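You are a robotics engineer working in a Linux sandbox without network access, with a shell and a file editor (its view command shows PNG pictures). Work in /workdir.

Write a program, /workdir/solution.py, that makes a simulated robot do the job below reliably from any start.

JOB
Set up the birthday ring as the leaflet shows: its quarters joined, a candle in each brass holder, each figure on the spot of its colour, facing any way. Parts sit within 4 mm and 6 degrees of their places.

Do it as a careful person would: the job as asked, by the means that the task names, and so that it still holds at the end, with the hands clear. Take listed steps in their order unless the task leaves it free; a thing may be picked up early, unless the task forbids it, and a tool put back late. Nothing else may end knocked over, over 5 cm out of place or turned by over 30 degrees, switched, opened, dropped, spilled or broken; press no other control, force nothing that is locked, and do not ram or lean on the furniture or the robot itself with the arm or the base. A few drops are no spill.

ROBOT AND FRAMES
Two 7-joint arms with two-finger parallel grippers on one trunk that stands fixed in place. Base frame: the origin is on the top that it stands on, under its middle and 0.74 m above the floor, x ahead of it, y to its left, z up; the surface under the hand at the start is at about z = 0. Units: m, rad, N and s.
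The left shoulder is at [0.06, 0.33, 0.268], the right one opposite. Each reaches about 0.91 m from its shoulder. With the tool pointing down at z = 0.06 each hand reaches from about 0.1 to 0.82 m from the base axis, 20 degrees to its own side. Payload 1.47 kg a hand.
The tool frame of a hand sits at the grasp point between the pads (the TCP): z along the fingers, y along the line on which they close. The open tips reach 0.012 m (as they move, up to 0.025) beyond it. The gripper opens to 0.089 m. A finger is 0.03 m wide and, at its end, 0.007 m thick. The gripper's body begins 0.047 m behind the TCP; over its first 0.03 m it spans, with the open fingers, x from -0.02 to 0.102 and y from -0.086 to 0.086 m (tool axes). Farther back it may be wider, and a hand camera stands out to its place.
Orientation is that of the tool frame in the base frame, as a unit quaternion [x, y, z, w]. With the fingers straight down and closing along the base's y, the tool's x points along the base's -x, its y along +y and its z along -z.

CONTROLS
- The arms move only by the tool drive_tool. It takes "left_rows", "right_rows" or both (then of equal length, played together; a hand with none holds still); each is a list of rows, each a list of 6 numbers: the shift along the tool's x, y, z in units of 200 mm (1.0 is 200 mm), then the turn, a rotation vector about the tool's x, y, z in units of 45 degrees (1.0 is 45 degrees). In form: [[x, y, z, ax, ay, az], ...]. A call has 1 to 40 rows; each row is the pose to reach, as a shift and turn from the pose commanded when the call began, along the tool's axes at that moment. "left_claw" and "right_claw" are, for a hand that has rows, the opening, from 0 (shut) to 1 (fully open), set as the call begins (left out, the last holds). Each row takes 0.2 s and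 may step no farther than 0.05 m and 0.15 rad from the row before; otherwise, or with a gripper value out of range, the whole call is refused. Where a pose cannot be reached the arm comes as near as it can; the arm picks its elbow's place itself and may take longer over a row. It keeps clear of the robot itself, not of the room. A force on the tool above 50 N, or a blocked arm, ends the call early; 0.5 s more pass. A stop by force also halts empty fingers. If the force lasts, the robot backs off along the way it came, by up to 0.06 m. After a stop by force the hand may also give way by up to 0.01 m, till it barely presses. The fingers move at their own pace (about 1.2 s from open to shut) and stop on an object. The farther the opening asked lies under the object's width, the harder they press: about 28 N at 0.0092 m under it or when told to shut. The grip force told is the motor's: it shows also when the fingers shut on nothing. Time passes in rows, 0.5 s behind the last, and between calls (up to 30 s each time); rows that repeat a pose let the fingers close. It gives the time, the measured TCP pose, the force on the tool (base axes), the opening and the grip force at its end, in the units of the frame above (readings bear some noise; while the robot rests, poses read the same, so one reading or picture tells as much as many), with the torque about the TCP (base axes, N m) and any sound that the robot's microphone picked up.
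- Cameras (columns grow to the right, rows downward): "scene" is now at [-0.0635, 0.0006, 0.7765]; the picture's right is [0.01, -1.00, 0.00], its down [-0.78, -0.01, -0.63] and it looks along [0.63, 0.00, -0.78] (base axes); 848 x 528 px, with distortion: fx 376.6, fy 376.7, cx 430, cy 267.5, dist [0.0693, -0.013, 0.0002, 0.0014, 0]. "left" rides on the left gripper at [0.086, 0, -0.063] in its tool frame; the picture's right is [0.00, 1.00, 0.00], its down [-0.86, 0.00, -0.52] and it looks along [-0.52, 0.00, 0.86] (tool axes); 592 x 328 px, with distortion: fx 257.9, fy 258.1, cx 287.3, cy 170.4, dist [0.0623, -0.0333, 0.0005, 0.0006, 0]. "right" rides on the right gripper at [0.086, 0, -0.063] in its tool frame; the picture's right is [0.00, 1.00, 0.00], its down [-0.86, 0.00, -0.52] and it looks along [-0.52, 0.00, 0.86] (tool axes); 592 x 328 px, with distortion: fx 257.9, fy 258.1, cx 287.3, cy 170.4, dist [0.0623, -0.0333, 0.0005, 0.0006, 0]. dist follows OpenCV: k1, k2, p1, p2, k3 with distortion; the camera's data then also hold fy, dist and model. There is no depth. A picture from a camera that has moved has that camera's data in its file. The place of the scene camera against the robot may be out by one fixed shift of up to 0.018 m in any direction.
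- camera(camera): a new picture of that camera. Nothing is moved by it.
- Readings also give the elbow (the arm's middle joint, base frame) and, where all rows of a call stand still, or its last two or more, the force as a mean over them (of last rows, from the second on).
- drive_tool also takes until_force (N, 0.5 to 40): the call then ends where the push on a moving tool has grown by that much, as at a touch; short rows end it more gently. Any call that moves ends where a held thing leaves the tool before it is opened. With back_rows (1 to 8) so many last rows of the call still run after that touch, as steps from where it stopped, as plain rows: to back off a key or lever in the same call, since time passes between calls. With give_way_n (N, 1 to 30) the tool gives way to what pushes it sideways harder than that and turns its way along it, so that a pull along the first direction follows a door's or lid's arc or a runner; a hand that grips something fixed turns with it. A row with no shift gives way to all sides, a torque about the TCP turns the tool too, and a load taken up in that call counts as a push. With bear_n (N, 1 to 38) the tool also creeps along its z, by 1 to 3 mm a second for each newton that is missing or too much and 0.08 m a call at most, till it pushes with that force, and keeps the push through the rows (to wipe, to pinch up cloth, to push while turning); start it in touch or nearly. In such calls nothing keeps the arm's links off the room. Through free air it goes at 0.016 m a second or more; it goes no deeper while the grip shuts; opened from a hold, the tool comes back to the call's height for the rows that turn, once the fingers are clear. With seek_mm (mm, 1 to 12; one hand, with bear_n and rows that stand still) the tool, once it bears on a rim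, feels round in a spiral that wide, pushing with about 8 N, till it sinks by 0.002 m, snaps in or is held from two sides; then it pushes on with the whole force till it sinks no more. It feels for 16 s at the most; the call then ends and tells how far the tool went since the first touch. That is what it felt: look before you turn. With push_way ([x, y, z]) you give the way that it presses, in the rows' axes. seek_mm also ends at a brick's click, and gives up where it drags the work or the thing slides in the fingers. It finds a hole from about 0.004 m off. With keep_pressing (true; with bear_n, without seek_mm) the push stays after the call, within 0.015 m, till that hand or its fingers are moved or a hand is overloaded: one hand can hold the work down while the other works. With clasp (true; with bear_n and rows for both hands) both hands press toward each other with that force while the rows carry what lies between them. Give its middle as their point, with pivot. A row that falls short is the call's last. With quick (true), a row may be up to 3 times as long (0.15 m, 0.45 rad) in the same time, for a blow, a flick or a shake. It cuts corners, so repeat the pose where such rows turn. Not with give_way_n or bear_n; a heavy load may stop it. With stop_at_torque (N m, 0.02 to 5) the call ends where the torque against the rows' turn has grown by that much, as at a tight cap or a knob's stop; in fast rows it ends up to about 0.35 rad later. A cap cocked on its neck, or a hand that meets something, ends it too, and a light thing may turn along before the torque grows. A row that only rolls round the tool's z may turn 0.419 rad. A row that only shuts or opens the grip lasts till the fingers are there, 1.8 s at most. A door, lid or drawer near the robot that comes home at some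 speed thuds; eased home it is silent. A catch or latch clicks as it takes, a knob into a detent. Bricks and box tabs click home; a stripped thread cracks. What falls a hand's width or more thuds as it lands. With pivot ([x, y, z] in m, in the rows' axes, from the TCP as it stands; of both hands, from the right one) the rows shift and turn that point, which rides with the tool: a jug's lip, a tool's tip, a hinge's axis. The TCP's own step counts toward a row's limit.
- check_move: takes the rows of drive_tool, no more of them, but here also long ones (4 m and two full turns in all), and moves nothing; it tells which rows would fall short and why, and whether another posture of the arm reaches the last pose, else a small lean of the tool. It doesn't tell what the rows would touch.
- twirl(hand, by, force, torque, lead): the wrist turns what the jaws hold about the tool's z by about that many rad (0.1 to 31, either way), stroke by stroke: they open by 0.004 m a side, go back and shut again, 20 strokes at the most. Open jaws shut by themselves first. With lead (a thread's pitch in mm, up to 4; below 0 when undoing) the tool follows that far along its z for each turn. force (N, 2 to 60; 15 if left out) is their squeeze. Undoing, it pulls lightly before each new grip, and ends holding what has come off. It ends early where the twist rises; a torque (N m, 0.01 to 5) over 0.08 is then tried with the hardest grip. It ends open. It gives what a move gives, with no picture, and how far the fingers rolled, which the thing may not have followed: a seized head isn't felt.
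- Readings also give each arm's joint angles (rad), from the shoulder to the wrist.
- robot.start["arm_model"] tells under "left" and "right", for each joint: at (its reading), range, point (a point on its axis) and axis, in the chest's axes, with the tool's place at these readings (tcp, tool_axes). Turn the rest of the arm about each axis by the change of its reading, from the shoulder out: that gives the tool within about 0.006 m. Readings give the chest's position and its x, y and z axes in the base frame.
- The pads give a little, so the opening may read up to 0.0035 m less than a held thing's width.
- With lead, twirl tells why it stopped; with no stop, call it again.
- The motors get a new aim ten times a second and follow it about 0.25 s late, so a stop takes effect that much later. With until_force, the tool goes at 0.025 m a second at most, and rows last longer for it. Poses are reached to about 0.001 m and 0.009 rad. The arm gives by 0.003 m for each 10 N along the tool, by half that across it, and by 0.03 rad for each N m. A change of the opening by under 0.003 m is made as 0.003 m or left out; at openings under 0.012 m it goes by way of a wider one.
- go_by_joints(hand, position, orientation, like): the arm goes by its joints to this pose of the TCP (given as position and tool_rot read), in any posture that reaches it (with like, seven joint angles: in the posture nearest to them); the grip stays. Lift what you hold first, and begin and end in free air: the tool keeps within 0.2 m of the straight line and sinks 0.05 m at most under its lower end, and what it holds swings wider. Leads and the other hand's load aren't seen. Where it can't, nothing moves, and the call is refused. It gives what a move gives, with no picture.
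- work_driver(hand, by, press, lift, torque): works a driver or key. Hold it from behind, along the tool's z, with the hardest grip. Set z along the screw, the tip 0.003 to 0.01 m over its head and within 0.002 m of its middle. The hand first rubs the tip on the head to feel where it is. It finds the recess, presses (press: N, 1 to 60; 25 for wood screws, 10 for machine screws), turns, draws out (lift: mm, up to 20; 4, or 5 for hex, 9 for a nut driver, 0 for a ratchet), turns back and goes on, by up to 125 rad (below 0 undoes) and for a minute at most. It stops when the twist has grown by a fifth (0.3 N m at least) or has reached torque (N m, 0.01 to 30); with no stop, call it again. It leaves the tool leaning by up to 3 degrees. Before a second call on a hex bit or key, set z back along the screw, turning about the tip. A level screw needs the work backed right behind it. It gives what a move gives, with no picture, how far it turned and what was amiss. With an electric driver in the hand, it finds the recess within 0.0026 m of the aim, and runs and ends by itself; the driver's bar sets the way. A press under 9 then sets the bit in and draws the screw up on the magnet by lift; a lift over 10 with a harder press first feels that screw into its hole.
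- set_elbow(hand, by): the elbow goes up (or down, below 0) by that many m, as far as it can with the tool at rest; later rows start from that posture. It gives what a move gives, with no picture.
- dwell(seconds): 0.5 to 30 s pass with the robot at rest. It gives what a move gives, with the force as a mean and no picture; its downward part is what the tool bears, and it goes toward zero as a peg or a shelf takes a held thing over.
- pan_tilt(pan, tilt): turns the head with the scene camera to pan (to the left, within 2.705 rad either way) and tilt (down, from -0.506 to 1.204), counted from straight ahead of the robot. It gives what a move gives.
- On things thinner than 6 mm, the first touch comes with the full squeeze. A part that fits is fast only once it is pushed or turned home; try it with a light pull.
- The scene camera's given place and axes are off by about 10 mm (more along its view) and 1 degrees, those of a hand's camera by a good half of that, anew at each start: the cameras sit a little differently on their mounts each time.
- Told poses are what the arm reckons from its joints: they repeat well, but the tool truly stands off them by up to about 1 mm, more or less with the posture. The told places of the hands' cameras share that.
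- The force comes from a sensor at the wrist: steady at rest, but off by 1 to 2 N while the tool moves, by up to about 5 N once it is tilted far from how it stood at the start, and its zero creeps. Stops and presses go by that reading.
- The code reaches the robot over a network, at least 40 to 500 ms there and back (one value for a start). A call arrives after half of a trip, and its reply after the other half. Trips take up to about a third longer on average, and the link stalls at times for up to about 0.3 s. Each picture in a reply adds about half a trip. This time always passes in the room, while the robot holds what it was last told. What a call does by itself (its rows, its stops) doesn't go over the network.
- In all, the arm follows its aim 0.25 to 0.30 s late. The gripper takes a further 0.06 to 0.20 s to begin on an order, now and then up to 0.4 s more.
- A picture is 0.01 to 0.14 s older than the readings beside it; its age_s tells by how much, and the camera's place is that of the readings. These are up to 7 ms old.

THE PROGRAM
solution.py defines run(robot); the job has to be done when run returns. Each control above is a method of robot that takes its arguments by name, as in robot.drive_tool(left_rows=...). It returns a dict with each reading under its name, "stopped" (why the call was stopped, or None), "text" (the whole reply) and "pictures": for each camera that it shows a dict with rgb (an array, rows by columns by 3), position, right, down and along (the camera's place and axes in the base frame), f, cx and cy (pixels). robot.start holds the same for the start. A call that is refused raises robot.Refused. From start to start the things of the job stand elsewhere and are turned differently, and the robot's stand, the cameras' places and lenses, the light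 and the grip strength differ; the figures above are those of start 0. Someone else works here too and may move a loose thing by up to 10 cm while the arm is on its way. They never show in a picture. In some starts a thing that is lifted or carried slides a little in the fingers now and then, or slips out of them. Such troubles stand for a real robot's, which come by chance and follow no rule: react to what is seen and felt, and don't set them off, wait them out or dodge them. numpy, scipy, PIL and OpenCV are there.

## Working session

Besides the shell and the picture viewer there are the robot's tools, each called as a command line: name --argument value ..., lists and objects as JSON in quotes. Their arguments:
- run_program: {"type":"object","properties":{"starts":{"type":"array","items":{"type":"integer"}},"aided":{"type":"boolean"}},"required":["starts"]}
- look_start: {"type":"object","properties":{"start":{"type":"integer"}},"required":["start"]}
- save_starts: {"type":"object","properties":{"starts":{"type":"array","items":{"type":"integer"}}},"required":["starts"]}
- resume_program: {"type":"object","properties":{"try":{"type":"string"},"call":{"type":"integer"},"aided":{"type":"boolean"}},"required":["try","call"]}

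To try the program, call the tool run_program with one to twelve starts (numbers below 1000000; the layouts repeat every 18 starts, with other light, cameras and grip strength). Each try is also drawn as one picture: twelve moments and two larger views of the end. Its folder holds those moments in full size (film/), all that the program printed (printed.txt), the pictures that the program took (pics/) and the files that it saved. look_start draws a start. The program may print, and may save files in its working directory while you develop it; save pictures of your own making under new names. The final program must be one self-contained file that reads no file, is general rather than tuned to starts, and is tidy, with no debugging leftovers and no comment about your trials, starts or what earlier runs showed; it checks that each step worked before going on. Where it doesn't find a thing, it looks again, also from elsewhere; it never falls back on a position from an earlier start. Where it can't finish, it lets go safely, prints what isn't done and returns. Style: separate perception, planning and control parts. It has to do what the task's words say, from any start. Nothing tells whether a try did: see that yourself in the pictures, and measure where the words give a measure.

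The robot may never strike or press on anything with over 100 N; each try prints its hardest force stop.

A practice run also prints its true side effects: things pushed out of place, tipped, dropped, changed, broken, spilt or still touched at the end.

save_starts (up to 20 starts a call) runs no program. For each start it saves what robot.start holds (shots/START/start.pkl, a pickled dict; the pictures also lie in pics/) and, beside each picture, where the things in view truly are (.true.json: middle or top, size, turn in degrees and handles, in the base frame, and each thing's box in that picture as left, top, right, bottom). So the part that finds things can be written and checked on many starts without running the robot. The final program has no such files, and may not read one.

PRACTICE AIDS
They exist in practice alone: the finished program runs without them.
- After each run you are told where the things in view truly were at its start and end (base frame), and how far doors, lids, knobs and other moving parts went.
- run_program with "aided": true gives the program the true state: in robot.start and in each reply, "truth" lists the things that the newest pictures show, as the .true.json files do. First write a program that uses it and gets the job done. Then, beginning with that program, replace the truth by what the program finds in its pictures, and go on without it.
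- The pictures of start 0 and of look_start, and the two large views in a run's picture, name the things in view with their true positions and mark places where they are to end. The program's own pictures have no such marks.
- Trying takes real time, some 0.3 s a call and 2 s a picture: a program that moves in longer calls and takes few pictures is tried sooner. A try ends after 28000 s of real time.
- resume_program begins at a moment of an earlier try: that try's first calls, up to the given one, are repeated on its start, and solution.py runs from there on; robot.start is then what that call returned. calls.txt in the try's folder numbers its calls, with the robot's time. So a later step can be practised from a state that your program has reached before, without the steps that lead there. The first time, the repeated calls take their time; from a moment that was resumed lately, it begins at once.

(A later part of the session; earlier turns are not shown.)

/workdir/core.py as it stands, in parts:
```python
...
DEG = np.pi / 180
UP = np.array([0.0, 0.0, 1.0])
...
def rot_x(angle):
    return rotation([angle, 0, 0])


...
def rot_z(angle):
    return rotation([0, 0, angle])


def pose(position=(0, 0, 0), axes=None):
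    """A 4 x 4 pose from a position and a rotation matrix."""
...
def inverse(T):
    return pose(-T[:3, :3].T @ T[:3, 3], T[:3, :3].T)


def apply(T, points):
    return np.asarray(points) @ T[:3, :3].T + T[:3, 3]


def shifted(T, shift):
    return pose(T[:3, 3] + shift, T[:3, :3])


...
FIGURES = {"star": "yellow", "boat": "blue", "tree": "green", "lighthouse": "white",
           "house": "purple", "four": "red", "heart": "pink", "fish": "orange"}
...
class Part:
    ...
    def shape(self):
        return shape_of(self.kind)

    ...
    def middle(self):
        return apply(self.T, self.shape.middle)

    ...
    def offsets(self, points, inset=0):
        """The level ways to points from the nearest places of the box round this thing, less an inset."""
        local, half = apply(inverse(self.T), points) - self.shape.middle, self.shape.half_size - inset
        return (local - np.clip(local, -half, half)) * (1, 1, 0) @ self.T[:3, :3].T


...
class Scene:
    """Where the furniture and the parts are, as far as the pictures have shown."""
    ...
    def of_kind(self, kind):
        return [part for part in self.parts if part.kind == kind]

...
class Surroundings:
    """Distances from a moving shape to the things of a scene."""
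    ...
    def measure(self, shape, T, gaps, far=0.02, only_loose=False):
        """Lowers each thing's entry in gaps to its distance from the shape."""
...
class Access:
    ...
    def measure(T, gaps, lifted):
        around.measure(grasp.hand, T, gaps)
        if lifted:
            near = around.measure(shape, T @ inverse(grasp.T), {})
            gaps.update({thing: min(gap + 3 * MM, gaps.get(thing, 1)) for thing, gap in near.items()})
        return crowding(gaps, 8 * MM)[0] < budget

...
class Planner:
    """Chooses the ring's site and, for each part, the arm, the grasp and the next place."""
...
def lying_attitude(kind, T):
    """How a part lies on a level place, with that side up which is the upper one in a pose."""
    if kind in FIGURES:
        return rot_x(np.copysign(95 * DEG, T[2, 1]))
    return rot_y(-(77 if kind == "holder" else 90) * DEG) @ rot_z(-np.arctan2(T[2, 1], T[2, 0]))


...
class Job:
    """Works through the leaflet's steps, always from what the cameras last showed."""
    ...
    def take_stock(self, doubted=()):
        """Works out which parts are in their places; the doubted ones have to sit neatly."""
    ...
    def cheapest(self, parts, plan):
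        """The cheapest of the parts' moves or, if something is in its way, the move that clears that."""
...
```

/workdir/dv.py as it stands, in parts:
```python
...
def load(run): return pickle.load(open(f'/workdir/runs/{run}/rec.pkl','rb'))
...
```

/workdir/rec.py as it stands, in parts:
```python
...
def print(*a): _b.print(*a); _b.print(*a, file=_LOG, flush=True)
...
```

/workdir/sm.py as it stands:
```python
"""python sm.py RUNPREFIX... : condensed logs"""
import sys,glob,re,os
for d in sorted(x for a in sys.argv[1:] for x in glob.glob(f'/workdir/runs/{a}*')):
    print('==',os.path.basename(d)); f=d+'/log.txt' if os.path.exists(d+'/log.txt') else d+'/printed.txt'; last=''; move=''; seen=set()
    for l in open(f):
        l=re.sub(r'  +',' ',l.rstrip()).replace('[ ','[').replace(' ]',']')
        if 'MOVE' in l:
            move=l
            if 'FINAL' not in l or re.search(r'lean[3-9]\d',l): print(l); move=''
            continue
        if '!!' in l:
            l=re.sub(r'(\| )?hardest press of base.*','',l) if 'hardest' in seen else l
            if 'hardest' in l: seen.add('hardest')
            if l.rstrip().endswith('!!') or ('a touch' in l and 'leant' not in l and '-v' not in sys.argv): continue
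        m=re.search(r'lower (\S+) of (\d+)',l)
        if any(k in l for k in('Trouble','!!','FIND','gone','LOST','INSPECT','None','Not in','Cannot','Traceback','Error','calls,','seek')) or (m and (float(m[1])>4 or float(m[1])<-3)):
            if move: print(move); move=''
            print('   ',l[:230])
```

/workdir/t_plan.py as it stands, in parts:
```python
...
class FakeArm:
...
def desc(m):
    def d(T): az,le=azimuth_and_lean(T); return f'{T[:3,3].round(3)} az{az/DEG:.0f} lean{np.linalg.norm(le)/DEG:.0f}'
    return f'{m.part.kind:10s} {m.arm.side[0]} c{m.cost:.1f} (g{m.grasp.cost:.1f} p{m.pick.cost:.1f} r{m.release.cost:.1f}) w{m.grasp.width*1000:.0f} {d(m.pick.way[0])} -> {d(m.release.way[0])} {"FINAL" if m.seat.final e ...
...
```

View /workdir/v/a.png

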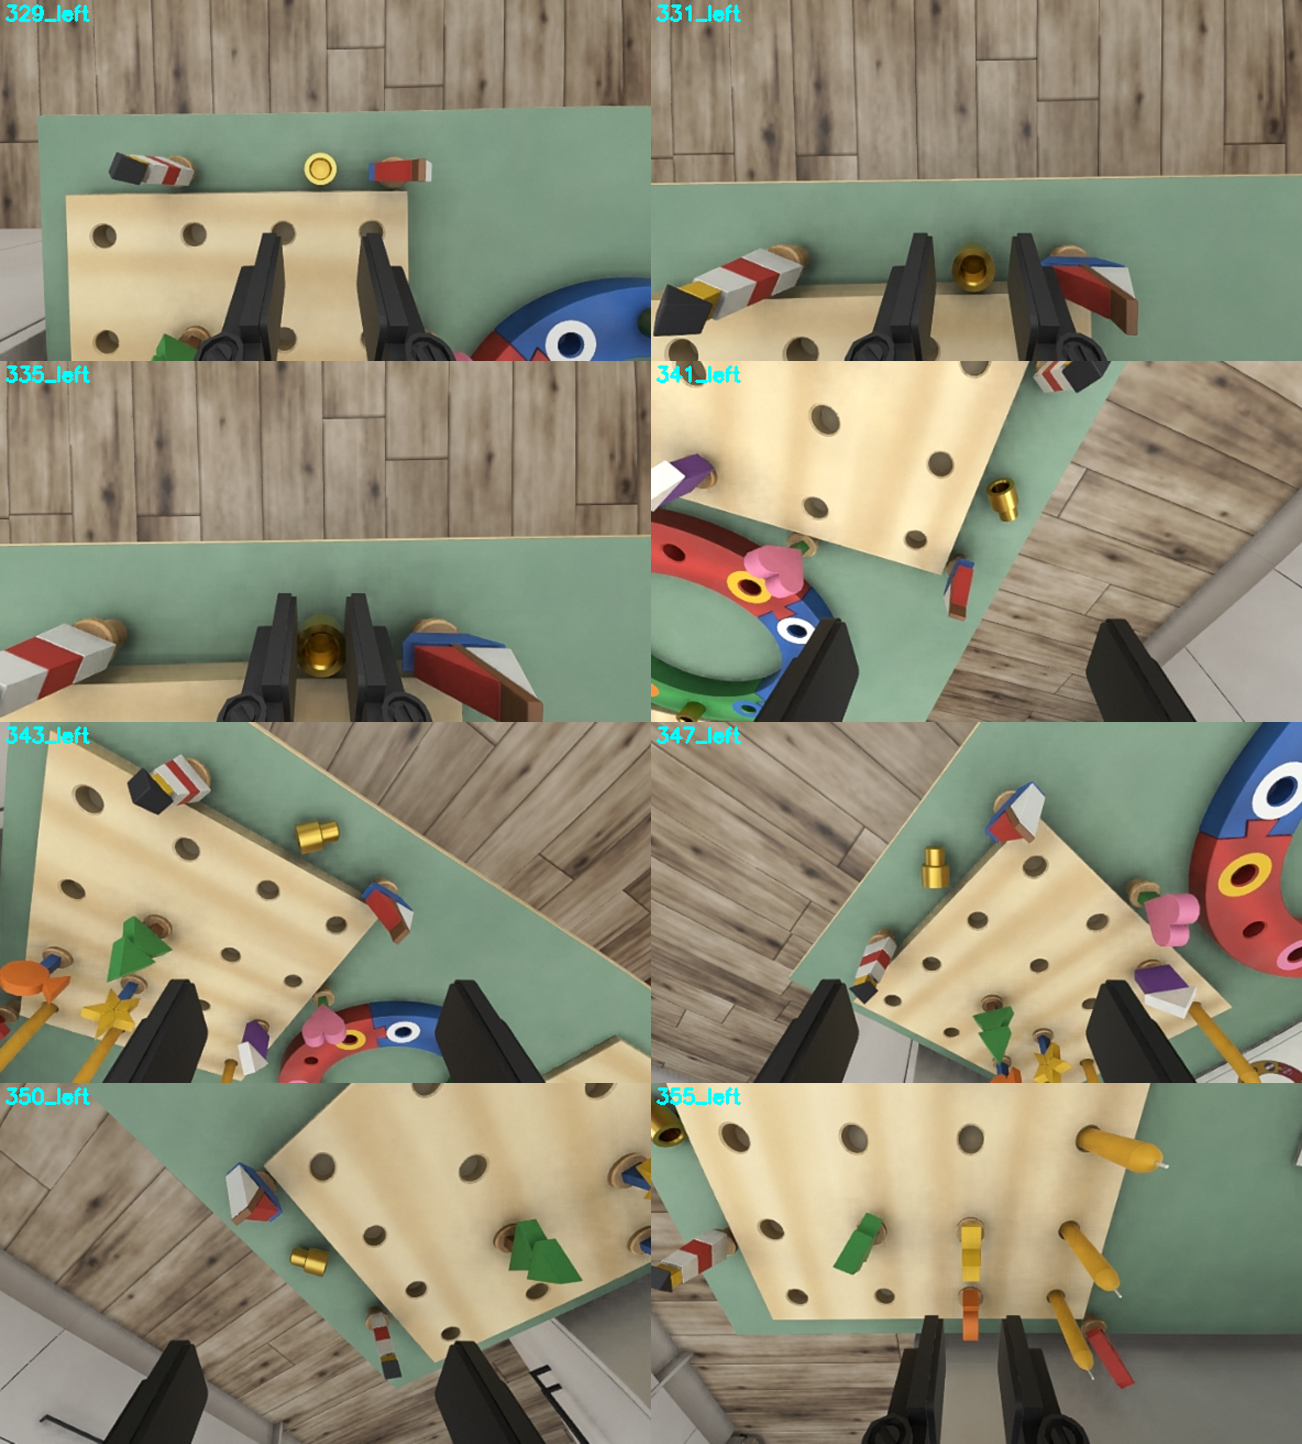

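```bash
cd /workdir && cat t_plan.py | head -80; ls -t t*.py | head -5; cat t49.py; nproc; sed -n 1,330p src/b_geom.py | grep -n "" | sed -n '95,330p' | cut -d: -f2-
```

```text
from dv import *
class FakeArm:
    def __init__(s,side,st):
        s.side=side; s.kinematics=Kinematics(st['arm_model'][side],st['chest position']); s.parked=True
        s.aim=PARKING[side]
def desc(m):
    def d(T): az,le=azimuth_and_lean(T); return f'{T[:3,3].round(3)} az{az/DEG:.0f} lean{np.linalg.norm(le)/DEG:.0f}'
    return f'{m.part.kind:10s} {m.arm.side[0]} c{m.cost:.1f} (g{m.grasp.cost:.1f} p{m.pick.cost:.1f} r{m.release.cost:.1f}) w{m.grasp.width*1000:.0f} {d(m.pick.way[0])} -> {d(m.release.way[0])} {"FINAL" if m.seat.final else "tilt%.0f"%(tilt_of(m.seat.T)/DEG)+"H"*bool(m.seat.depth)} {[b.kind for b in m.blockers] or ""}'+' out'+str(((m.pick.way[-1]-m.pick.way[0])[:3,3]*1000).round())*int(np.linalg.norm(m.pick.way[-1][:2,3]-m.pick.way[0][:2,3])>0.01)+''.join(f' {n}-roll{x.posture[2]:.2f}' for n,x in (('pick',m.pick),('put',m.release)) if abs(x.posture[2])>0.5)
def fake_job(s,sc=None):
    st=pickle.load(open(f'shots/{s}/start.pkl','rb')); J=Job.__new__(Job); J.scene=sc or gt_scene(s); J.arms=[FakeArm(h,st) for h in('left','right')]
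    J.planner=Planner(J.scene,J.arms); J.tries=dict.fromkeys(J.scene.parts,0); J.redone=dict.fromkeys(J.scene.parts,0); J.find_lost=lambda:None; J.missing=set()
    return J
ROUTES=[]
def step(J,verbose=False,say=print):
    sc=J.scene; t=time.time(); m=J.choose_move()
    if not m: return None
    a=m.arm; J.tries[m.part]+=1
    A=Surroundings(sc); r0=True
    for b in J.arms:
        if b is not a and not b.parked: r0=find_route(A,b.kinematics,b.joints,A.posture(b.kinematics,PARKING[b.side]),[(b.hand,np.eye(4))])
    if a.parked: a.joints=A.posture(a.kinematics,PARKING[a.side]); a.hand=m.grasp.hand
    t1=time.time(); r1=find_route(A,a.kinematics,a.joints,m.pick.posture,[(a.hand,np.eye(4))])
    r2=find_route(Surroundings(sc,[m.part]),a.kinematics,m.pick.posture,m.release.posture,[(m.grasp.hand,np.eye(4)),(m.part.shape,inverse(m.grasp.T))])
    a.joints,a.hand=m.release.posture,m.grasp.hand; ROUTES.extend([r1 and len(r1),r2 and len(r2)])
    if verbose or m.cost>5.5 or not (r0 and r1 and r2) or time.time()-t>8: say('  ',desc(m),r0 and '',r1 and len(r1),r2 and len(r2),f'{t1-t:.1f}+{time.time()-t1:.1f}s')
    m.part.T=m.release.way[0]@inverse(m.grasp.T)
    for b in J.arms:
        b.parked=b is not a
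        if b.parked: b.aim=PARKING[b.side]
    a.aim=m.release.way[-1] if a.kinematics.posture(m.release.way[-1]) is not None else a.aim
    J.take_stock()
    return m
def simulate(s,verbose=False):
    J=fake_job(s); t0=time.time(); J.take_stock(); P=J.planner; print('== start',s,'site',P.site[:2,3],round(yaw_of(P.site)/DEG)); n=0
    while n<45 and step(J,verbose): n+=1
    print('   moves',n,'STUCK '*any(not p.placed for p in J.scene.parts),[p.kind for p in J.scene.parts if not p.placed] or '',f'{time.time()-t0:.0f}s',{k:ROUTES.count(k) for k in set(ROUTES)},ROUTES.clear() or '',flush=True)
    return J
if __name__=='__main__':
    for s in map(int,[a for a in sys.argv[1:] if a!='v']): simulate(s,'v' in sys.argv)
t49.py
t48.py
t47.py
t46.py
t45.py
from dv import *
run='026_start111'
R=Run(run); sc=R.scene(303); st=R.log[0][2]
K=Kinematics(st['arm_model']['left'],st['chest position'])
around=Surroundings(sc); lf=sc.furniture['leaflet']
print('     ',np.arange(-0.1,0.71,0.1))
for j2 in np.arange(0.65,1.0,0.05):
    print(round(j2,2),[int(around.measure_arm(K,np.array([j1,j2,0,1.2,0,1.4,0]),{})[lf]*1000) for j1 in np.arange(-0.1,0.71,0.1)])
a=np.array(R.log[312][2]['left_joint angles']); b=np.array(R.log[313][1]['like'])
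print('linear in joints: TCP')
for s in np.linspace(0,1,6): print(K.forward(a+(b-a)*s)[0][:3,3], K.forward(a+(b-a)*s)[1][3])
print('straight TCP line with j3 linear / j3 fixed')
A,B=K.forward(a)[0],K.forward(b)[0]; j=a.copy(); j0=a.copy()
P=line(A,B,0.04,0.3)
for i,T in enumerate(P):
    j=K.rolled(T,j,a[2]+(b-a)[2]*(i+1)/len(P)); j0=K.rolled(K.forward(a+(b-a)*(i+1)/len(P))[0],j0,a[2])
    print(j[:4],round(around.measure_arm(K,j,{})[lf]*1000),j0[:4],round(around.measure_arm(K,j0,{})[lf]*1000))
# how many go_by_joints passed near the leaflet's corner without a touch
2
def yaw_of(T):
    return np.arctan2(T[1, 0], T[0, 0])


def polar(radius, angle):
    return np.array([radius * np.cos(angle), radius * np.sin(angle), 0.0])


def tool_axes(azimuth, lean=(0, 0, 0)):
    """Fingers down and the camera towards the azimuth, then leant by a level rotation vector."""
    return rotation(lean) @ rot_z(azimuth) @ np.diag([1.0, -1.0, -1.0])


def azimuth_and_lean(T):
    """The inverse of tool_axes."""
    lean = swing(-UP, T[:3, 2])
    return yaw_of(rotation(-lean) @ T[:3, :3]), lean


SPINS = np.array([pose(axes=rot_z(degrees * DEG)) for degrees in range(0, 360, 15)])


# =============================================================================
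# Geometry: shapes as unions of convex solids
# =============================================================================

MATERIALS = ("red", "green", "blue", "yellow", "orange", "pink", "purple", "white", "brass",
             "bore", "wax", "brown", "wood", "board", "table", "floor", "black", "hole")
MATERIAL = {name: index for index, name in enumerate(MATERIALS)}


class Shape:
    """Convex solids, each given as (material, corners in mm), with samples of edges and faces."""

    def __init__(self, solids, spacing=1.5 * MM, sidedness=1):
        self.sidedness = sidedness
        hulls = [ConvexHull(np.array(corners, float) * MM) for _, corners in solids]
        planes = [np.unique(hull.equations.round(7), axis=0) for hull in hulls]
        self.materials = np.array([MATERIAL[material] for material, _ in solids])
        self.planes = np.concatenate(planes)
        self.first_plane = np.cumsum([0] + [len(block) for block in planes[:-1]])
        self.solid_corners = [hull.points[hull.vertices] for hull in hulls]
        self.corners = np.concatenate(self.solid_corners)
        self.middle = (self.corners.min(0) + self.corners.max(0)) / 2
        self.half_size = self.corners.max(0) - self.middle
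        self.radius = np.linalg.norm(self.corners - self.middle, axis=1).max()
        self._sample_edges(hulls, spacing)
        self._sample_faces(hulls, 2 * spacing)
        outline = np.concatenate([self.corners, self.edge_points])
        cells = np.floor(outline / min(2 * spacing, 5 * MM))
        self.probes = outline[np.unique(cells, axis=0, return_index=True)[1]]

    def _sample_edges(self, hulls, spacing):
        rows = []
        for index, hull in enumerate(hulls):
            normals = hull.equations[:, :3]
            for face, side in itertools.product(range(len(normals)), range(3)):
                other = hull.neighbors[face, side]
                if other < face or normals[face] @ normals[other] > 0.9999:
                    continue
                a, b = hull.points[np.delete(hull.simplices[face], side)]
                count = max(1, round(np.linalg.norm(b - a) / spacing))
                for share in (np.arange(count) + 0.5) / count:
                    rows.append([*(a + share * (b - a)), *unit(b - a),
                                 *normals[face], *normals[other], index])
        rows = np.array(rows)
        points, first, second = rows[:, :3], rows[:, 6:9], rows[:, 9:12]
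        material = self.materials[rows[:, 12].astype(int)]
        seam = np.zeros(len(rows), bool)
        for probe in (points + 2e-5 * (first - second), points + 2e-5 * (second - first)):
            seam |= ((self.solid_distances(probe) < 0)
                     & (self.materials == material[:, None])).any(1)
        self.edge_points, self.edge_tangents = points[~seam], rows[~seam, 3:6]
        self.edge_normals = first[~seam], second[~seam]
        self.edge_materials = material[~seam]

    def _sample_faces(self, hulls, spacing):
        corners = np.concatenate([hull.points[hull.simplices] for hull in hulls])
        normals = np.concatenate([hull.equations[:, :3] for hull in hulls])
        materials = np.repeat(self.materials, [len(hull.simplices) for hull in hulls])
        sides = corners[:, 1:] - corners[:, :1]
        areas = np.cumsum(np.linalg.norm(np.cross(sides[:, 0], sides[:, 1]), axis=1) / 2)
        steps = np.arange(0.5, areas[-1] / spacing ** 2)
        face = np.searchsorted(areas, steps * spacing ** 2)
        shares = np.outer(steps, [0.754877666, 0.569840291]) % 1
        shares = np.where(shares.sum(1, keepdims=True) > 1, 1 - shares, shares)
        points = corners[face, 0] + np.einsum("nk,nkd->nd", shares, sides[face])
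        bare = self.solid_distances(points + 2e-5 * normals[face]).min(1) > 0
        self.face_points, self.face_normals = points[bare], normals[face][bare]
        self.face_materials = materials[face][bare]

    def solid_distances(self, points):
        """For each point and solid a lower bound of their distance, negative inside."""
        heights = points @ self.planes[:, :3].T + self.planes[:, 3]
        return np.maximum.reduceat(heights, self.first_plane, axis=1)

    def distance(self, points, far=0.03):
        """A lower bound of the distance to the nearest point, up to far."""
        points = points[(np.abs(points - self.middle) < self.half_size + far).all(1)]
        return min(far, self.solid_distances(points).min()) if len(points) else far

    def box_distance(self, points):
        """The distance to the nearest point, for a shape that is made of boxes."""
        heights = np.maximum(points @ self.planes[:, :3].T + self.planes[:, 3], 0)
        return np.sqrt(np.add.reduceat(heights ** 2, self.first_plane, axis=1).min())

    def cast(self, origin, directions):
        """For rays in the shape's frame: where each enters (inf if it misses) and the material."""
        slope = (directions @ self.planes[:, :3].T).astype(np.float32)
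        height = (self.planes[:, :3] @ origin + self.planes[:, 3]).astype(np.float32)
        slope[slope == 0] = 1e-12
        reach = -height / slope
        enter = np.maximum.reduceat(np.where(slope < 0, reach, 0), self.first_plane, axis=1)
        leave = np.minimum.reduceat(np.where(slope > 0, reach, np.inf), self.first_plane, axis=1)
        enter[enter >= leave] = np.inf
        depth = enter.min(1)
        return depth, np.where(np.isfinite(depth), self.materials[enter.argmin(1)], -1)


def circle(radius, middle=(0, 0), count=24):
    angles = np.arange(count) * 2 * np.pi / count
    return np.c_[np.cos(angles), np.sin(angles)] * radius + middle


def prism(outline, low, high):
    return [(x, y, z) for x, y in outline for z in (low, high)]


def box(xs, ys, zs):
    return list(itertools.product(xs, ys, zs))


def cutout(outline):
    """A piece of a figure: an outline in x and z, as thick as the figures are."""
    return [(x, y, z) for x, z in outline for y in (-6, 6)]


def taper(low, low_half_width, high, high_half_width):
    return cutout([(-low_half_width, low), (low_half_width, low),
                   (-high_half_width, high), (high_half_width, high)])


# =============================================================================
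# Geometry: the parts of the birthday ring
# =============================================================================

RING_INNER, RING_MIDDLE, RING_OUTER = 85.6 * MM, 110 * MM, 134.4 * MM
RING_HEIGHT, BOARD_HEIGHT = 20 * MM, 9 * MM
PEG_LENGTH = 14 * MM
HOLDER_HEIGHT = 29 * MM
CANDLE_SEAT = 15 * MM
FIGURE_THICKNESS = 12 * MM

# Each quarter's place in the ring, and the spots beside its tenon and beside its socket.
QUARTERS = {"blue": (0, "green", "white"), "red": (90 * DEG, "yellow", "pink"),
            "green": (-90 * DEG, "orange", "blue"), "yellow": (180 * DEG, "purple", "red")}
# The colour of each figure's spot, in the order of the leaflet.
FIGURES = {"star": "yellow", "boat": "blue", "tree": "green", "lighthouse": "white",
           "house": "purple", "four": "red", "heart": "pink", "fish": "orange"}

FURNITURE = ("table", "counter", "leaflet", "peg board", "quarter board")
# The floors of the holes in each kind of thing that has any.
HOLES = {"peg board": np.array(box((-111, -37, 37, 111), (-93, -31, 31, 93), (6,))) * MM,
         "holder": np.array([CANDLE_SEAT * UP]),
         **dict.fromkeys(QUARTERS, np.array([polar(RING_MIDDLE, degrees * DEG) for degrees in (-30, 30, 0)])
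                         + (RING_HEIGHT - PEG_LENGTH) * UP)}


def quarter_solids(colour):
    """A quarter about the ring's centre, with x through its middle and the tenon at -45 degrees."""
    def arc(radius, degrees):
        return polar(radius / MM, degrees * DEG)[:2]

    def at_end(degrees, outline):
        return [rot_z(degrees * DEG)[:2, :2] @ point for point in outline]

    inner, outer = RING_INNER / MM, RING_OUTER / MM
    bounds = np.linspace(-41, 37, 17)
    slices = [[arc(RING_INNER, degrees), arc(RING_OUTER, degrees)] for degrees in bounds]
    outlines = [first + second for first, second in zip(slices, slices[1:])]
    socket_floor = at_end(45, [(inner - 0.9, -12.3), (outer - 0.5, -12.3)])
    outlines += [
        slices[0] + at_end(-45, [(inner, 0.6), (outer, 0.6)]),
        at_end(-45, [(103.6, 0.6), (116.4, 0.6), (119.3, -10.7), (100.7, -10.7)]),
        slices[-1] + socket_floor,
        socket_floor[:1] + at_end(45, [(inner, -0.6), (102.4, -0.6), (99.3, -12.3)]),
        socket_floor[1:] + at_end(45, [(outer, -0.6), (117.6, -0.6), (120.7, -12.3)])]
    solids = [(colour, prism(outline, 0, 20)) for outline in outlines]
    for degrees, spot in zip((-30, 30), QUARTERS[colour][1:]):
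        solids.append((spot, prism(circle(17, arc(RING_MIDDLE, degrees), 40), 20, 20.05)))
    for degrees in (-30, 0, 30):
        solids.append(("hole", prism(circle(9, arc(RING_MIDDLE, degrees)), 19, 20.1)))
    return solids


def figure_solids(name):
    """A figure over the foot of its peg, with x along its width."""
    def star_point(angle):
        corners = [(0, 0), (8.6, -36 * DEG), (20.6, 0), (8.6, 36 * DEG)]
        return cutout([polar(radius, angle + off)[:2] + (0, 45.5) for radius, off in corners])

    def heart_half(side):
        return cutout([*circle(10.5, (8.3 * side, 50)), (0, 25.2)])

    def stem(colour, height):
        return colour, box((-4, 4), (-5.9, 5.9), (17, height))

    bodies = {
        "star": [stem("blue", 38)] + [("yellow", star_point((90 + 72 * k) * DEG)) for k in range(5)],
        "boat": [("blue", taper(17, 12, 29.5, 19.8)), ("brown", taper(29.5, 2, 71, 2)),
                 ("red", cutout([(-2, 33.4), (-16.1, 33.4), (-2, 61.2)])),
                 ("white", cutout([(2, 33.4), (18.7, 33.4), (2, 69)]))],
        "tree": [stem("brown", 27), ("green", taper(27, 18.6, 46, 7)),
                 ("green", taper(46, 13.4, 71, 0))],
        "lighthouse": [("white", taper(17, 12, 32, 9.6)), ("red", taper(32, 9.6, 44, 8.3)),
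                       ("white", taper(44, 8.3, 58, 6.8)), ("yellow", taper(58, 5, 66, 5)),
                       ("black", taper(66, 8, 75, 0))],
        "house": [("purple", taper(17, 14, 43, 14)), ("white", taper(43, 18.4, 61, 0))],
        "four": [("red", box((-9.8, -0.8), (-6, 6), (17, 71))), ("red", taper(31, 18, 39, 18)),
                 ("red", cutout([(-0.8, 71), (-0.8, 56.5), (10, 39), (18, 39)]))],
        "heart": [stem("green", 31), ("pink", heart_half(-1)), ("pink", heart_half(1))],
        "fish": [stem("blue", 31), ("orange", cutout(circle((14.7, 12), (-5.3, 41)))),
                 ("orange", cutout([(7, 41), (20, 29.5), (20, 52.5)]))]}
    return [("wood", prism(circle(7.3), 0, 14)), ("wood", prism(circle(11), 14, 17))] + bodies[name]


def round_solids(name):
    """A holder or a candle over its foot."""
    if name == "holder":
        return [("brass", prism(circle(7.3), 0, 14)), ("brass", prism(circle(10.5), 14, 29)),
                ("bore", prism(circle(7.1), 29, 29.05))]
    return [("wax", prism(circle(6), 0, 80) + prism(circle(4.6), 80, 85.5)
             + prism(circle(1.5), 80, 90))]


def furniture_solids(name):
```

```bash
cd /workdir && sed -n 330,437p src/b_geom.py; sed -n 60,140p dv.py; python sm.py 026_start119
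```

```text
def furniture_solids(name):
    """The boards about their middles, the leaflet over its foot, the rest about the table's far left corner."""
    return {
        "table": [("table", box((-900, 0), (-860, 0), (-0.3, 0)))],
        "counter": [("white", box((-900, -171), (20, 500), (-100, 145))),
                    ("white", box((-900, -152), (3, 500), (145, 170))),
                    ("black", box((-900, -152), (75, 500), (170, 600)))],
        "leaflet": [("white", [(x, y, z) for x, z in ((0, 0), (-150, 270), (-150, 0)) for y in (-215, 215)])],
        "quarter board": [("board", box((-149, 149), (-114, 114), (0, 9)))],
        "peg board": [("board", box((-139, 139), (-118, 118), (0, 20)))]
        + [("hole", prism(circle(8, hole / MM, 12), 19, 20.1)) for hole in HOLES["peg board"][:, :2]]}[name]


@lru_cache(maxsize=None)
def shape_of(kind):
    if kind in FURNITURE:
        return Shape(furniture_solids(kind), 4 * MM if "board" in kind else 10 * MM)
    if kind in QUARTERS:
        return Shape(quarter_solids(kind), 2 * MM)
    return Shape(figure_solids(kind)) if kind in FIGURES else Shape(round_solids(kind), sidedness=0)


@dataclass(eq=False)
class Part:
    """A part of the set: its kind, its pose (None while it is lost) and whether it is in place."""
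    kind: str
    T: np.ndarray = None
    placed: bool = False
    last_seen: np.ndarray = None

    def forget(self):
        self.last_seen, self.T, self.placed = self.middle, None, False

    @property
    def shape(self):
        return shape_of(self.kind)

    @property
    def middle(self):
        return apply(self.T, self.shape.middle)

    @property
    def upright(self):
        return tilt_of(self.T) < 20 * DEG

    def offsets(self, points, inset=0):
        """The level ways to points from the nearest places of the box round this thing, less an inset."""
        local, half = apply(inverse(self.T), points) - self.shape.middle, self.shape.half_size - inset
        return (local - np.clip(local, -half, half)) * (1, 1, 0) @ self.T[:3, :3].T


# =============================================================================
# Geometry: the robot
# =============================================================================

MAX_GAP = 0.0888
PAD_HALF_WIDTH = 15.5 * MM
CAMERA_PLACE = np.array([0.086, 0, -0.063])


def fingertip_reach(gap):
    """How far the fingertips lie beyond the TCP; the linkage swings them out as they close."""
    return 0.012 + 0.055 * (np.sqrt(1 - ((gap / 2 - 0.009) / 0.055) ** 2) - 0.764)


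@lru_cache(maxsize=None)
def hand_shape(gap_mm, fingers_only=False):
    """The gripper, its camera and the flange in the tool frame, at an opening in whole mm."""
    tip, half = fingertip_reach(gap_mm * MM) / MM, gap_mm / 2
    solids = []
    for side in (-1, 1):
        def slab(half_width, outline):
            return [(x, side * y, z) for x in (-half_width, half_width) for y, z in outline]

        pad = [(half, tip - 39), (half + 7, tip - 39), (half, tip - 2), (half + 7, tip - 2)]
        solids += [slab(15.5, pad) + slab(13.5, [(half, tip), (half + 7, tip)]),
                   slab(8.5, [(half + y, tip - z) for y in (7, 13.5) for z in (8, 42)]),
                   slab(15, [(half + 1, tip - 39), (half + 16, tip - 39), (half + 18, tip - 46),
                             (min(half + 20, 45), -50), (min(half + 2, 30), -50)])]
        if not fingers_only:
            elbow = min(half + 51, half * 0.75 + 55)
            solids.append(slab(10, [(half + 16, tip - 42), (half + 33, tip - 58), (half + 10, -50),
                                    (elbow, -37 - 0.013 * half ** 2), (elbow, -48 - 0.011 * half ** 2),
                                    (50, -62 - 0.55 * half)]))
    if not fingers_only:
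        def section(back, front, half_width, z):
            return [(x, y * side, z) for side in (-1, 1) for x, y in (
                (back, half_width - 14), (back + 10, half_width),
                (front - 10, half_width), (front, half_width - 14))]

        solids += [section(-22, 30, 47, -46) + section(-25, 33, 54, -56)
                   + section(-33, 36, 52, -105) + section(-39, 39, 45, -152),
                   box((-61, -25), (-18, 18), (-121, -81)),
                   [(x, y, z) for x, z in ((71, -78), (90, -99), (112, -86), (100, -64), (86, -66))
                    for y in (-16, 16)],
                   [(x, y, z) for x, z in ((35, -127), (35, -112), (80, -82), (86, -94))
                    for y in (-7, 7)],
                   prism(circle(41, count=12), -200, -150), box((-12, 12), (-55, 55), (-177, -152))]
    return Shape([("black", corners) for corners in solids], 5 * MM)


@lru_cache(maxsize=None)
def upper_arm_shape():
    """The upper arm, with x along it and y towards the trunk, where it bulges."""
    link = [(x, y, side * z) for x, half in ((0, 21), (130, 73), (290, 73)) for side in (-1, 1)
            for y, z in ((-50, half), (85, half), (107, half - 20))]
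    return Shape([("white", link), ("white", box((20, 130), (0, 124), (-28, 28)))], 20 * MM)

# =============================================================================

# The materials' colours as clusters of colour_features, in thousandths: the
# mean, and the lower triangle of the covariance's Cholesky root.
COLOURS = (
'''+'\n'.join(lines)+'\n)\n')
def load(run): return pickle.load(open(f'/workdir/runs/{run}/rec.pkl','rb'))
def calls(run,lo=0,hi=10000,side=None):
    for i,(n,kw,r) in enumerate(load(run)):
        if not lo<=i<hi or n in('start','camera'): continue
        if isinstance(r,str): print(i,n,'REFUSED',r); continue
        h='left' if 'left_rows' in kw or kw.get('hand')=='left' else 'right'
        if side and h!=side: continue
        T=toolpose(r,h); az,le=azimuth_and_lean(T); t=r['text']; extra=[l for l in t.split('\n') if not l.split(':')[0].startswith(('time','left','right','chest','head'))]
        print(i,f"{r['time_s']:.0f}s",h[0],len(kw.get(h+'_rows',[])),T[:3,3],round(az/DEG),(le[:2]/DEG).round(),np.round(r[h+'_joint angles'],2),r[h+'_finger_gap'],r[h+'_ft_force'],{k:(round(v,3) if isinstance(v,float) else v) for k,v in kw.items() if 'rows' not in k} or '',' '.join(extra))
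def rec_views(run):
    cams={'left':Camera(),'right':Camera()}; V=[]; last=None
    for i,(n,kw,r) in enumerate(load(run)):
        if isinstance(r,str): continue
        if n=='camera':
            h=kw['camera']
            if h!='scene': v=View(r['pictures'][h],cams[h],toolpose(last,h),last[h+'_finger_gap']); v.side=h; v.index=i; V.append(v)
        else: last=r
    return V,cams
RUNS={s:(f'007_start{s}' if s<9 and s!=7 else f'008_start{s}') for s in range(18)}
NAMES={'blue ring':'blue','green ring':'green','yellow ring':'yellow','red ring':'red','holder':'holder','beeswax':'candle','four':'four','boat':'boat','fish':'fish','lighthouse':'lighthouse','star':'star','heart':'heart','tree':'tree','house':'house'}
def truth(s):
    out={}
    for f in glob.glob(f'/workdir/shots/{s}/pics/*.true.json'):
        for t in json.load(open(f))['things']:
            k=[v for n,v in NAMES.items() if n in t['name']]
            if k: out[(k[0],tuple(t['centre']))]=t
    return [(k[0],t) for k,t in out.items()]
def centre(kind,T):
    return apply(T,np.array([0.097,0,0.01]) if kind in QUARTERS else np.array([0,0,shape_of(kind).middle[2]]))
def cal_views(s):
    V,cams=rec_views(RUNS[s]); C=pickle.load(open('/workdir/cals.pkl','rb'))
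    for h in cams: cams[h].correction=C[s,h][0]; cams[h].offset=C[s,h][2]
    return V
def ortho(V,z,x0,x1,y0,y1,res,how='median'):
    xs=np.arange(x1,x0,-res); ys=np.arange(y1,y0,-res); X,Y=np.meshgrid(xs,ys,indexing='ij'); P=np.stack([X,Y,np.full(X.shape,z)],-1); A=[]
    for v in V:
        uv=v.project(P)[0].astype(np.float32); im=cv2.remap(v.rgb,uv[...,0],uv[...,1],cv2.INTER_LINEAR)
        ok=(v.valid&~v.cover(*v.fingers,4))[v.pixels(P)]; im[~ok]=np.nan; A.append(im)
    import warnings; warnings.simplefilter('ignore')
    return np.nan_to_num(np.nanmedian(np.array(A),0))[:,:,::-1].clip(0,255).astype(np.uint8).copy()
BGR={'red':(40,40,200),'green':(40,140,40),'blue':(200,90,40),'yellow':(30,200,230),'orange':(30,130,240),'pink':(170,130,240),'purple':(170,70,130),'white':(245,245,245),'brass':(40,130,160),'wax':(60,180,220),'brown':(40,70,110),'wood':(120,160,200),'board':(170,205,225),'table':(150,185,150),'floor':(90,90,90),'black':(30,30,30),'hole':(60,60,60),'bore':(20,70,90)}
def topview(items,res=0.0016,box_=(0.2,0.8,-0.46,0.5),label=''):
    x0,x1,y0,y1=box_; im=np.full((int((x1-x0)/res),int((y1-y0)/res),3),110,np.uint8); sol=[]
    for sh,T in items:
        for c,m in zip(sh.solid_corners,sh.materials):
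            p=apply(T,c); sol.append((p[:,2].max(),p,MATERIALS[m]))
    for z,p,m in sorted(sol,key=lambda a:a[0]):
        uv=np.c_[(y1-p[:,1])/res,(x1-p[:,0])/res]; h=cv2.convexHull((uv*16).astype(np.int32))
        cv2.fillConvexPoly(im,h,BGR[m],cv2.LINE_AA,4)
    cv2.putText(im,label,(im.shape[1]//2,20),0,0.7,(0,0,0),2)
    return im
def gt_scene(s,name='gt'):
    L=pickle.load(open(f'/workdir/v/{name}{s}.pkl','rb')); sc=Scene()
    for p,row in zip([*sc.furniture.values(),*sc.parts],L):
        assert p.kind==row[0],(p.kind,row[0]); p.T=row[1]
    return sc
from pv import picmap
def pic_views(run,start,gaps=lambda c:0.0888):
    st=pickle.load(open(f'/workdir/shots/{start}/start.pkl','rb')); cams={'left':Camera(),'right':Camera()}; V={}
    mount={h:inverse(toolpose(st,h))@View(st['pictures'][h],Camera(),toolpose(st,h),0.08).told for h in cams}
    class L(dict):
        def __missing__(s,c):
            f=s.M[c]; h=f.split('_')[-1][:-4]; p=json.load(open(f[:-3]+'json')); p['rgb']=cv2.imread(f)[:,:,::-1]
            T=pose(p['position'],Rotation.from_matrix(np.array([p['right'],p['down'],p['along']]).T).as_matrix())
            v=View(p,cams[h],T@inverse(mount[h]),gaps(c)); v.side=h; v.index=c; s[c]=v; return v
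    V=L(); V.M=picmap(run)
    t=[t for k,t in truth(start) if k=='blue'][0]; yaw=(t['yaw']+90)*DEG
    T0=pose(np.array(t['centre'])-polar(0.097,yaw)-0.01*UP,rot_z(yaw)); cs=sorted(V.M)[:27]
    for h,orb in (('right',cs[2:8]),('left',cs[14:20])):
        b=calibrate([V[c] for c in orb],shape_of('blue'),T0)
        m=[V[c] for c in cs if V[c].side==h and agreement([V[c]],shape_of('blue'),b)>0.3]
        b=calibrate(m,shape_of('blue'),b); print(h,len(m),cams[h].offset*1000,cams[h].correction[:3,3]*1000,rotation_vector(cams[h].correction[:3,:3])/DEG,apply(b,shape_of('blue').middle))
    return V
class Run:
    """views of a recorded run with its calibration, and scenes from its snapshots"""
== 026_start119
    [61] FIND 17 views 138s
[61] MOVE holder l c3.1 (g0.0 p0.1 r0.0) w21 [0.646 0.125 0.031] az-90 lean15 -> [0.626 0.092 0.032] az30 lean60 tilt0 t=82
[143] MOVE yellow r c0.6 (g0.0 p0.2 r0.1) w50 [0.437 -0.279 0.035] az89 lean0 -> [0.388 0.006 0.027] az90 lean0 FINAL t=269
    [158] !! draw off at 19.0 False (0.0 0.0 0.0) (0.3 -0.6 0.0)
    [158] lower 19.0 of 20 gap 0.0511 off (1.0 1.1)
    [163] !! stopped in row 2 (right hand): it sank and bears again, or is held from two sides; the commanded pose is now the measured one
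    [163] press seek_mm (0.0 -0.2 -7.0) 3.7deg F(0.1 0.0 1.8)
    [164] !! draw off at 10.7 False (0.0 0.0 0.0) (-0.5 0.7 4.1)
    [164] lower 10.7 of 20 gap 0.0511 off (0.1 0.1)
    [170] !! draw off at 19.2 False (0.0 0.0 0.0) (0.5 -0.5 -0.8)
    [170] lower 19.2 of 20 gap 0.0511 off (-0.5 0.6)
[198] MOVE holder l c2.2 (g0.6 p0.8 r0.4) w21 [0.721 0.23 0.043] az23 lean9 -> [0.392 0.002 0.049] az-45 lean10 FINAL t=365
    [209] sweep l 1/2 3.3s [0.58 -0. 0.2 2.35 0. 0.62 -0.] (0.6 -0.3 0.4)(0.2 0.2 0.1) !! joints off 0.20
[235] MOVE holder l c3.1 (g0.6 p0.6 r0.1) w21 [0.606 0.418 0.044] az-71 lean30 -> [0.498 0.117 0.05] az-60 lean30 FINAL t=441
[325] MOVE house l c0.2 (g0.0 p0.0 r0.0) w12 [0.523 0.193 0.062] az56 lean0 -> [0.402 0.062 0.062] az-45 lean0 FINAL t=628
    [336] sweep l 1/1 2.4s [0.44 -0.03 0.22 2.29 0.01 0.88 -0.13] (-0.2 0.4 -0.0)(-0.0 -0.1 0.1) !! joints off 0.22
[378] MOVE candle l c0.7 (g0.0 p0.1 r0.1) w12 [0.448 0.378 0.073] az-33 lean0 -> [0.67 0.378 0.073] az0 lean0 tilt0 t=737
[397] MOVE four l c2.1 (g0.0 p0.4 r0.0) w12 [0.408 0.414 0.054] az-49 lean29 -> [0.406 -0.053 0.061] az-60 lean30 FINAL t=776
[417] MOVE candle l c0.0 (g0.0 p0.0 r0.0) w12 [0.448 0.254 0.072] az-12 lean0 -> [0.387 0.007 0.089] az-45 lean0 FINAL t=816
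    [428] sweep l 1/1 2.3s [0.48 0.02 0.3 2.15 -0.01 0.98 -0.] (1.1 1.4 -0.5)(0.3 0.0 -0.0) !! joints off 0.30
[470] MOVE candle l c0.0 (g0.0 p0.0 r0.0) w12 [0.448 0.316 0.072] az-8 lean0 -> [0.497 0.117 0.088] az-30 lean0 FINAL t=924
    [488] INSPECT
    504 calls, 150 pictures, 2019s real, cpu 67s
```

```bash
cd /workdir && sed -n 140,200p dv.py; grep MOVE runs/026_start119/log.txt | cut -c1-60; ls t*.py | xargs grep -l "random" 
```

```text
    """views of a recorded run with its calibration, and scenes from its snapshots"""
    def __init__(s,run):
        s.run=run; s.log=load(run); s.snaps=pickle.load(open(f'/workdir/runs/{run}/snaps.pkl','rb')); s.M=picmap(run); s.cams={}; s.cache={}
        for h,row in zip(('left','right'),s.snaps[0]['arms']):
            c=s.cams[h]=Camera(); _,_,c.correction,c.offset,c.gain,m=row; c.mounts=[m]*300
        for h,c in s.cams.items():
            for k in [k for k in s.pics() if s.log[k][1]['camera']==h][:3]: s[k]
            c.casts=c.casts*200
        s.cache.clear()
    def last(s,c):
        while s.log[c][0]=='camera' or isinstance(s.log[c][2],str): c-=1
        return s.log[c][2]
    def pics(s,lo=0,hi=99999): return [c for c,l in enumerate(s.log) if l and l[0]=='camera' and lo<=c<=hi]
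    def __getitem__(s,c):
        if c not in s.cache:
            h=s.log[c][1]['camera']; p=dict(s.log[c][2]['pictures'][h]); p['rgb']=cv2.imread(s.M[c])[:,:,::-1]; r=s.last(c)
            v=View(p,s.cams[h],toolpose(r,h),r[h+'_finger_gap']); v.side=h; v.index=c; s.cache[c]=v
        return s.cache[c]
    def scene(s,c,after=False):
        sn=[x for x in s.snaps if x['call']>=c][0] if after else [x for x in s.snaps if x['call']<=c][-1]; sc=Scene()
        for t,row in zip((*sc.furniture.values(),*sc.parts),sn['things']): t.T,t.placed=row
        sc.site=sn['site']; return sc
def label(im,t): cv2.putText(im,str(t),(4,16),0,0.55,(0,0,0),3); cv2.putText(im,str(t),(4,16),0,0.55,(255,255,255),1); return im
def grid(ims,cols,f='/workdir/v/a.png'):
    ims=ims+[np.zeros_like(ims[0])]*(-len(ims)%cols); cv2.imwrite(f,np.vstack([np.hstack(ims[i:i+cols]) for i in range(0,len(ims),cols)]))
def episodes(run):
    """(R, scene, part, held pose from the look before the grip, held views)"""
    import re
    R=Run(run); L=open(f'/workdir/runs/{run}/printed.txt').read().split('\n'); M=[(int(m[1]),m[2]) for l in L if (m:=re.match(r'\[(\d+)\] MOVE (\w+)',l))]+[(99999,'')]
    H=[int(m[1]) for l in L if (m:=re.match(r'\[(\d+)\] +held',l))]
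    for (a,kind),(b,_) in zip(M,M[1:]):
        cs=[c for c in H if a<c<=b]
        if not cs: continue
        sc=R.scene(a); v=R[cs[0]]; p=min(sc.of_kind(kind),key=lambda p:9 if p.T is None else np.linalg.norm(p.middle-v.tool[:3,3]))
        sc.refit(p,[R[R.pics(a+1,b)[0]]],True)
        if p.T is None: continue
        held=inverse(v.tool)@p.T
        if kind not in QUARTERS:
            held[1,3]=0
            if p.shape.sidedness and abs(held[1,1])>0.9: held=turned(held,swing(held[:3,1],np.array([0,np.sign(held[1,1]),0])),held[:3,3])
        yield R,sc,p,held,cs
[61] MOVE holder l c3.1 (g0.0 p0.1 r0.0) w21 [0.646 0.125 0.
[81] MOVE blue l c0.4 (g0.0 p0.0 r0.0) w50 [0.458 0.02  0.02
[101] MOVE red r c1.4 (g0.0 p0.3 r0.1) w50 [ 0.534 -0.28   0
[123] MOVE green r c0.8 (g0.0 p0.3 r0.1) w50 [ 0.671 -0.235 
[143] MOVE yellow r c0.6 (g0.0 p0.2 r0.1) w50 [ 0.437 -0.279
[177] MOVE holder l c1.2 (g0.0 p0.0 r0.3) w21 [0.638 0.101 0
[198] MOVE holder l c2.2 (g0.6 p0.8 r0.4) w21 [0.721 0.23  0
[216] MOVE holder l c0.8 (g0.0 p0.2 r0.1) w21 [0.698 0.415 0
[235] MOVE holder l c3.1 (g0.6 p0.6 r0.1) w21 [0.606 0.418 0
[254] MOVE star l c0.2 (g0.0 p0.0 r0.0) w12 [0.522 0.316 0.0
[273] MOVE tree l c0.1 (g0.0 p0.0 r0.0) w12 [0.596 0.316 0.0
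[291] MOVE lighthouse l c1.4 (g0.0 p1.2 r0.0) w12 [0.715 0.3
[308] MOVE boat l c3.1 (g0.0 p2.8 r0.0) w12 [0.712 0.176 0.0
[325] MOVE house l c0.2 (g0.0 p0.0 r0.0) w12 [0.523 0.193 0.
[343] MOVE heart l c0.1 (g0.0 p0.0 r0.0) w12 [0.588 0.154 0.
[360] MOVE fish l c0.6 (g0.0 p0.4 r0.0) w12 [0.522 0.378 0.0
[378] MOVE candle l c0.7 (g0.0 p0.1 r0.1) w12 [0.448 0.378 0
[397] MOVE four l c2.1 (g0.0 p0.4 r0.0) w12 [0.408 0.414 0.0
[417] MOVE candle l c0.0 (g0.0 p0.0 r0.0) w12 [0.448 0.254 0
[435] MOVE candle l c0.0 (g0.0 p0.0 r0.0) w12 [0.448 0.192 0
[453] MOVE candle l c0.2 (g0.0 p0.1 r0.0) w12 [0.672 0.378 0
[470] MOVE candle l c0.0 (g0.0 p0.0 r0.0) w12 [0.448 0.316 0
t10.py
t12.py
t4.py
```

```bash
cd /workdir && cat > t50.py <<'E'
"""random fallen parts: can the planner bring them home? python t50.py SEED COUNT KINDCLASS [v]"""
from t_plan import *
import re
RUNS=sorted(glob.glob('runs/026_start*'))
_C={}
def moves(run):
    if run not in _C:
        snaps=pickle.load(open(run+'/snaps.pkl','rb'))
        M={int(m[1]):m[2] for l in open(run+'/log.txt') if (m:=re.match(r'\[(\d+)\] MOVE (\w+)',l)) and 'FINAL' in l}
        _C[run]=[(s,M[s['call']]) for s in snaps if s['call'] in M]
    return _C[run]
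def job_of(sn):
    sc=Scene()
    for t,row in zip((*sc.furniture.values(),*sc.parts),sn['things']): t.T,t.placed=row
    J=Job.__new__(Job); J.scene=sc; J.arms=[FakeArm(h,sn['start']) for h in('left','right')]
    J.planner=Planner(sc,J.arms); J.planner.site=sn['site']; J.tries=dict.fromkeys(sc.parts,0); J.redone=dict.fromkeys(sc.parts,0); J.find_lost=lambda:None; J.missing=set()
    return J
def case(seed,cls):
    rng=np.random.default_rng(seed); run=RUNS[rng.integers(len(RUNS))]
    opts=[(s,k) for s,k in moves(run) if (k==cls or (cls=='figure' and k in FIGURES))]
    sn,kind=opts[rng.integers(len(opts))]; J=job_of(sn); sc=J.scene
    ps=[p for p in sc.of_kind(kind) if not p.placed and p.T is not None]; p=ps[rng.integers(len(ps))]; origin=p.middle.copy(); goal=J.planner.site[:3,3]
    for _ in range(2000):
        # near where it was lifted, or somewhere on its way
        c=origin+(goal-origin)*rng.random()*(rng.random()<0.4)+rng.normal(size=3)*0.025
        att=rot_z(rng.random()*2*np.pi)@lying_attitude(kind,pose(axes=rot_x(rng.choice([-1,1])*1.5)))
        T=pose(c*(1,1,0)-(att@p.shape.middle)*(1,1,0),att); T[2,3]-=apply(T,p.shape.corners)[:,2].min()
        m=apply(T,p.shape.middle)
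        if np.linalg.norm(sc.furniture['table'].offsets(m,0.008))>0: continue
        for name,h in (('peg board',0.0202),('quarter board',0.009)):
            if np.linalg.norm(sc.furniture[name].offsets(m,0.008))==0: T[2,3]+=h
        g=Surroundings(sc,[p]).measure(p.shape,T,{})
        if min(g.values())>-1e-4: p.T=T; return run,J,p
def solve(J,p,verbose=False):
    out=[]
    for n in range(7):
        m=J.cheapest([p],J.planner.next_move)
        if not m: return False,out
        out.append(m); J.tries[m.part]+=1
        if verbose: print('    ',desc(m))
        m.part.T=m.release.way[0]@inverse(m.grasp.T); J.take_stock()
        if p.placed: return True,out
    return False,out
def where(J,p):
    sc=J.scene; P=apply(p.T,p.shape.corners); g=Surroundings(sc,[p]).measure(p.shape,shifted(p.T,0.0*UP),{},far=0.05)
    return f'{p.kind} {p.middle.round(3)} yaw{np.arctan2(p.T[1,2],p.T[0,2])/DEG:.0f} '+' '.join(f'{t.kind}{"*"*t.placed}:{d*1000:.0f}' for t,d in g.items() if d<0.03 and t.kind!='table')
if __name__=='__main__':
    cls=sys.argv[3]; bad=[]; N=0; t00=time.time()
    seeds=range(int(sys.argv[1]),int(sys.argv[1])+int(sys.argv[2])) if ',' not in sys.argv[1] else [int(s) for s in sys.argv[1].split(',') if s]
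    for seed in seeds:
        run,J,p=case(seed,cls); w=where(J,p); t=time.time(); ok,ms=solve(J,p,'v' in sys.argv); N+=1
        if not ok: bad.append(seed)
        if not ok or 'v' in sys.argv or time.time()-t>20: print(seed,run[-3:],'ok' if ok else 'STUCK',len(ms),w,f'{time.time()-t:.0f}s',flush=True)
    print(cls,len(bad),'of',N,','.join(map(str,bad)),f'{time.time()-t00:.0f}s')
E
export OMP_NUM_THREADS=1 OPENBLAS_NUM_THREADS=1
(timeout 560 python t50.py 0 100 holder > v/h.txt 2>&1 &) ; timeout 560 python t50.py 0 60 figure > v/f.txt 2>&1; sleep 5; cat v/h.txt v/f.txt
```

```text
0 123 STUCK 0 holder [0.633 0.424 0.01 ] yaw-170 tree:22 counter:29 peg board:8 5s
6 114 STUCK 0 holder [0.567 0.137 0.01 ] yaw172 blue*:27 red*:8 peg board:19 6s
7 125 STUCK 0 holder [0.534 0.058 0.01 ] yaw116 blue*:1 red*:10 6s
9 114 STUCK 0 holder [0.727 0.41  0.01 ] yaw130 peg board:11 6s
11 109 STUCK 0 holder [0.659 0.376 0.01 ] yaw-81 holder:22 peg board:1 6s
18 123 STUCK 0 holder [0.56  0.125 0.01 ] yaw140 blue*:4 red*:5 peg board:24 5s
28 119 STUCK 0 holder [0.593 0.426 0.01 ] yaw135 counter:17 peg board:8 6s
37 109 STUCK 0 holder [0.541 0.144 0.01 ] yaw-61 blue*:3 peg board:8 7s
41 119 STUCK 0 holder [0.536 0.068 0.01 ] yaw4 blue*:6 red*:0 6s
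55 125 STUCK 0 holder [0.562 0.016 0.01 ] yaw74 blue*:5 green*:22 holder*:21 6s
56 113 STUCK 0 holder [0.441 0.422 0.01 ] yaw38 counter:20 peg board:5 5s
65 110 STUCK 0 holder [0.628 0.161 0.01 ] yaw-164 boat:22 holder:17 peg board:0 6s
66 125 STUCK 0 holder [0.719 0.372 0.01 ] yaw-97 peg board:8 5s
0 123 STUCK 0 four [0.724 0.245 0.009] yaw89 peg board:8 3s
2 123 STUCK 0 tree [0.536 0.423 0.009] yaw-22 counter:17 peg board:3 5s
7 125 STUCK 0 four [0.477 0.144 0.009] yaw6 blue*:18 red*:3 star*:9 holder*:26 candle:19 peg board:5 2s
11 109 STUCK 0 boat [0.608 0.075 0.009] yaw-65 blue*:5 3s
12 119 STUCK 0 lighthouse [0.529 0.063 0.009] yaw151 blue*:5 red*:5 star*:19 holder*:18 5s
30 109 STUCK 0 boat [0.546 0.047 0.009] yaw28 blue*:3 green*:8 holder*:11 3s
31 117 STUCK 0 fish [0.514 0.044 0.01 ] yaw166 blue*:4 red*:14 star*:26 tree*:28 lighthouse*:25 holder*:13 3s
34 108 STUCK 0 star [0.516 0.057 0.01 ] yaw47 blue*:1 red*:2 holder*:26 2s
35 109 STUCK 0 tree [0.452 0.077 0.009] yaw-179 blue*:4 red*:7 star*:21 holder*:22 6s
36 113 STUCK 0 boat [0.553 0.117 0.009] yaw-176 blue*:2 red*:6 star*:20 heart:27 holder*:8 peg board:29 2s
37 109 STUCK 0 four [0.486 0.097 0.009] yaw29 blue*:3 red*:7 star*:25 lighthouse*:-0 holder*:8 4s
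42 109 STUCK 0 heart [ 0.642 -0.105  0.01 ] yaw-176 quarter board:2 3s
53 122 STUCK 0 star [0.478 0.06  0.01 ] yaw25 blue*:15 red*:2 yellow*:27 holder*:17 2s
figure 13 of 60 0,2,7,11,12,30,31,34,35,36,37,42,53 193s
```

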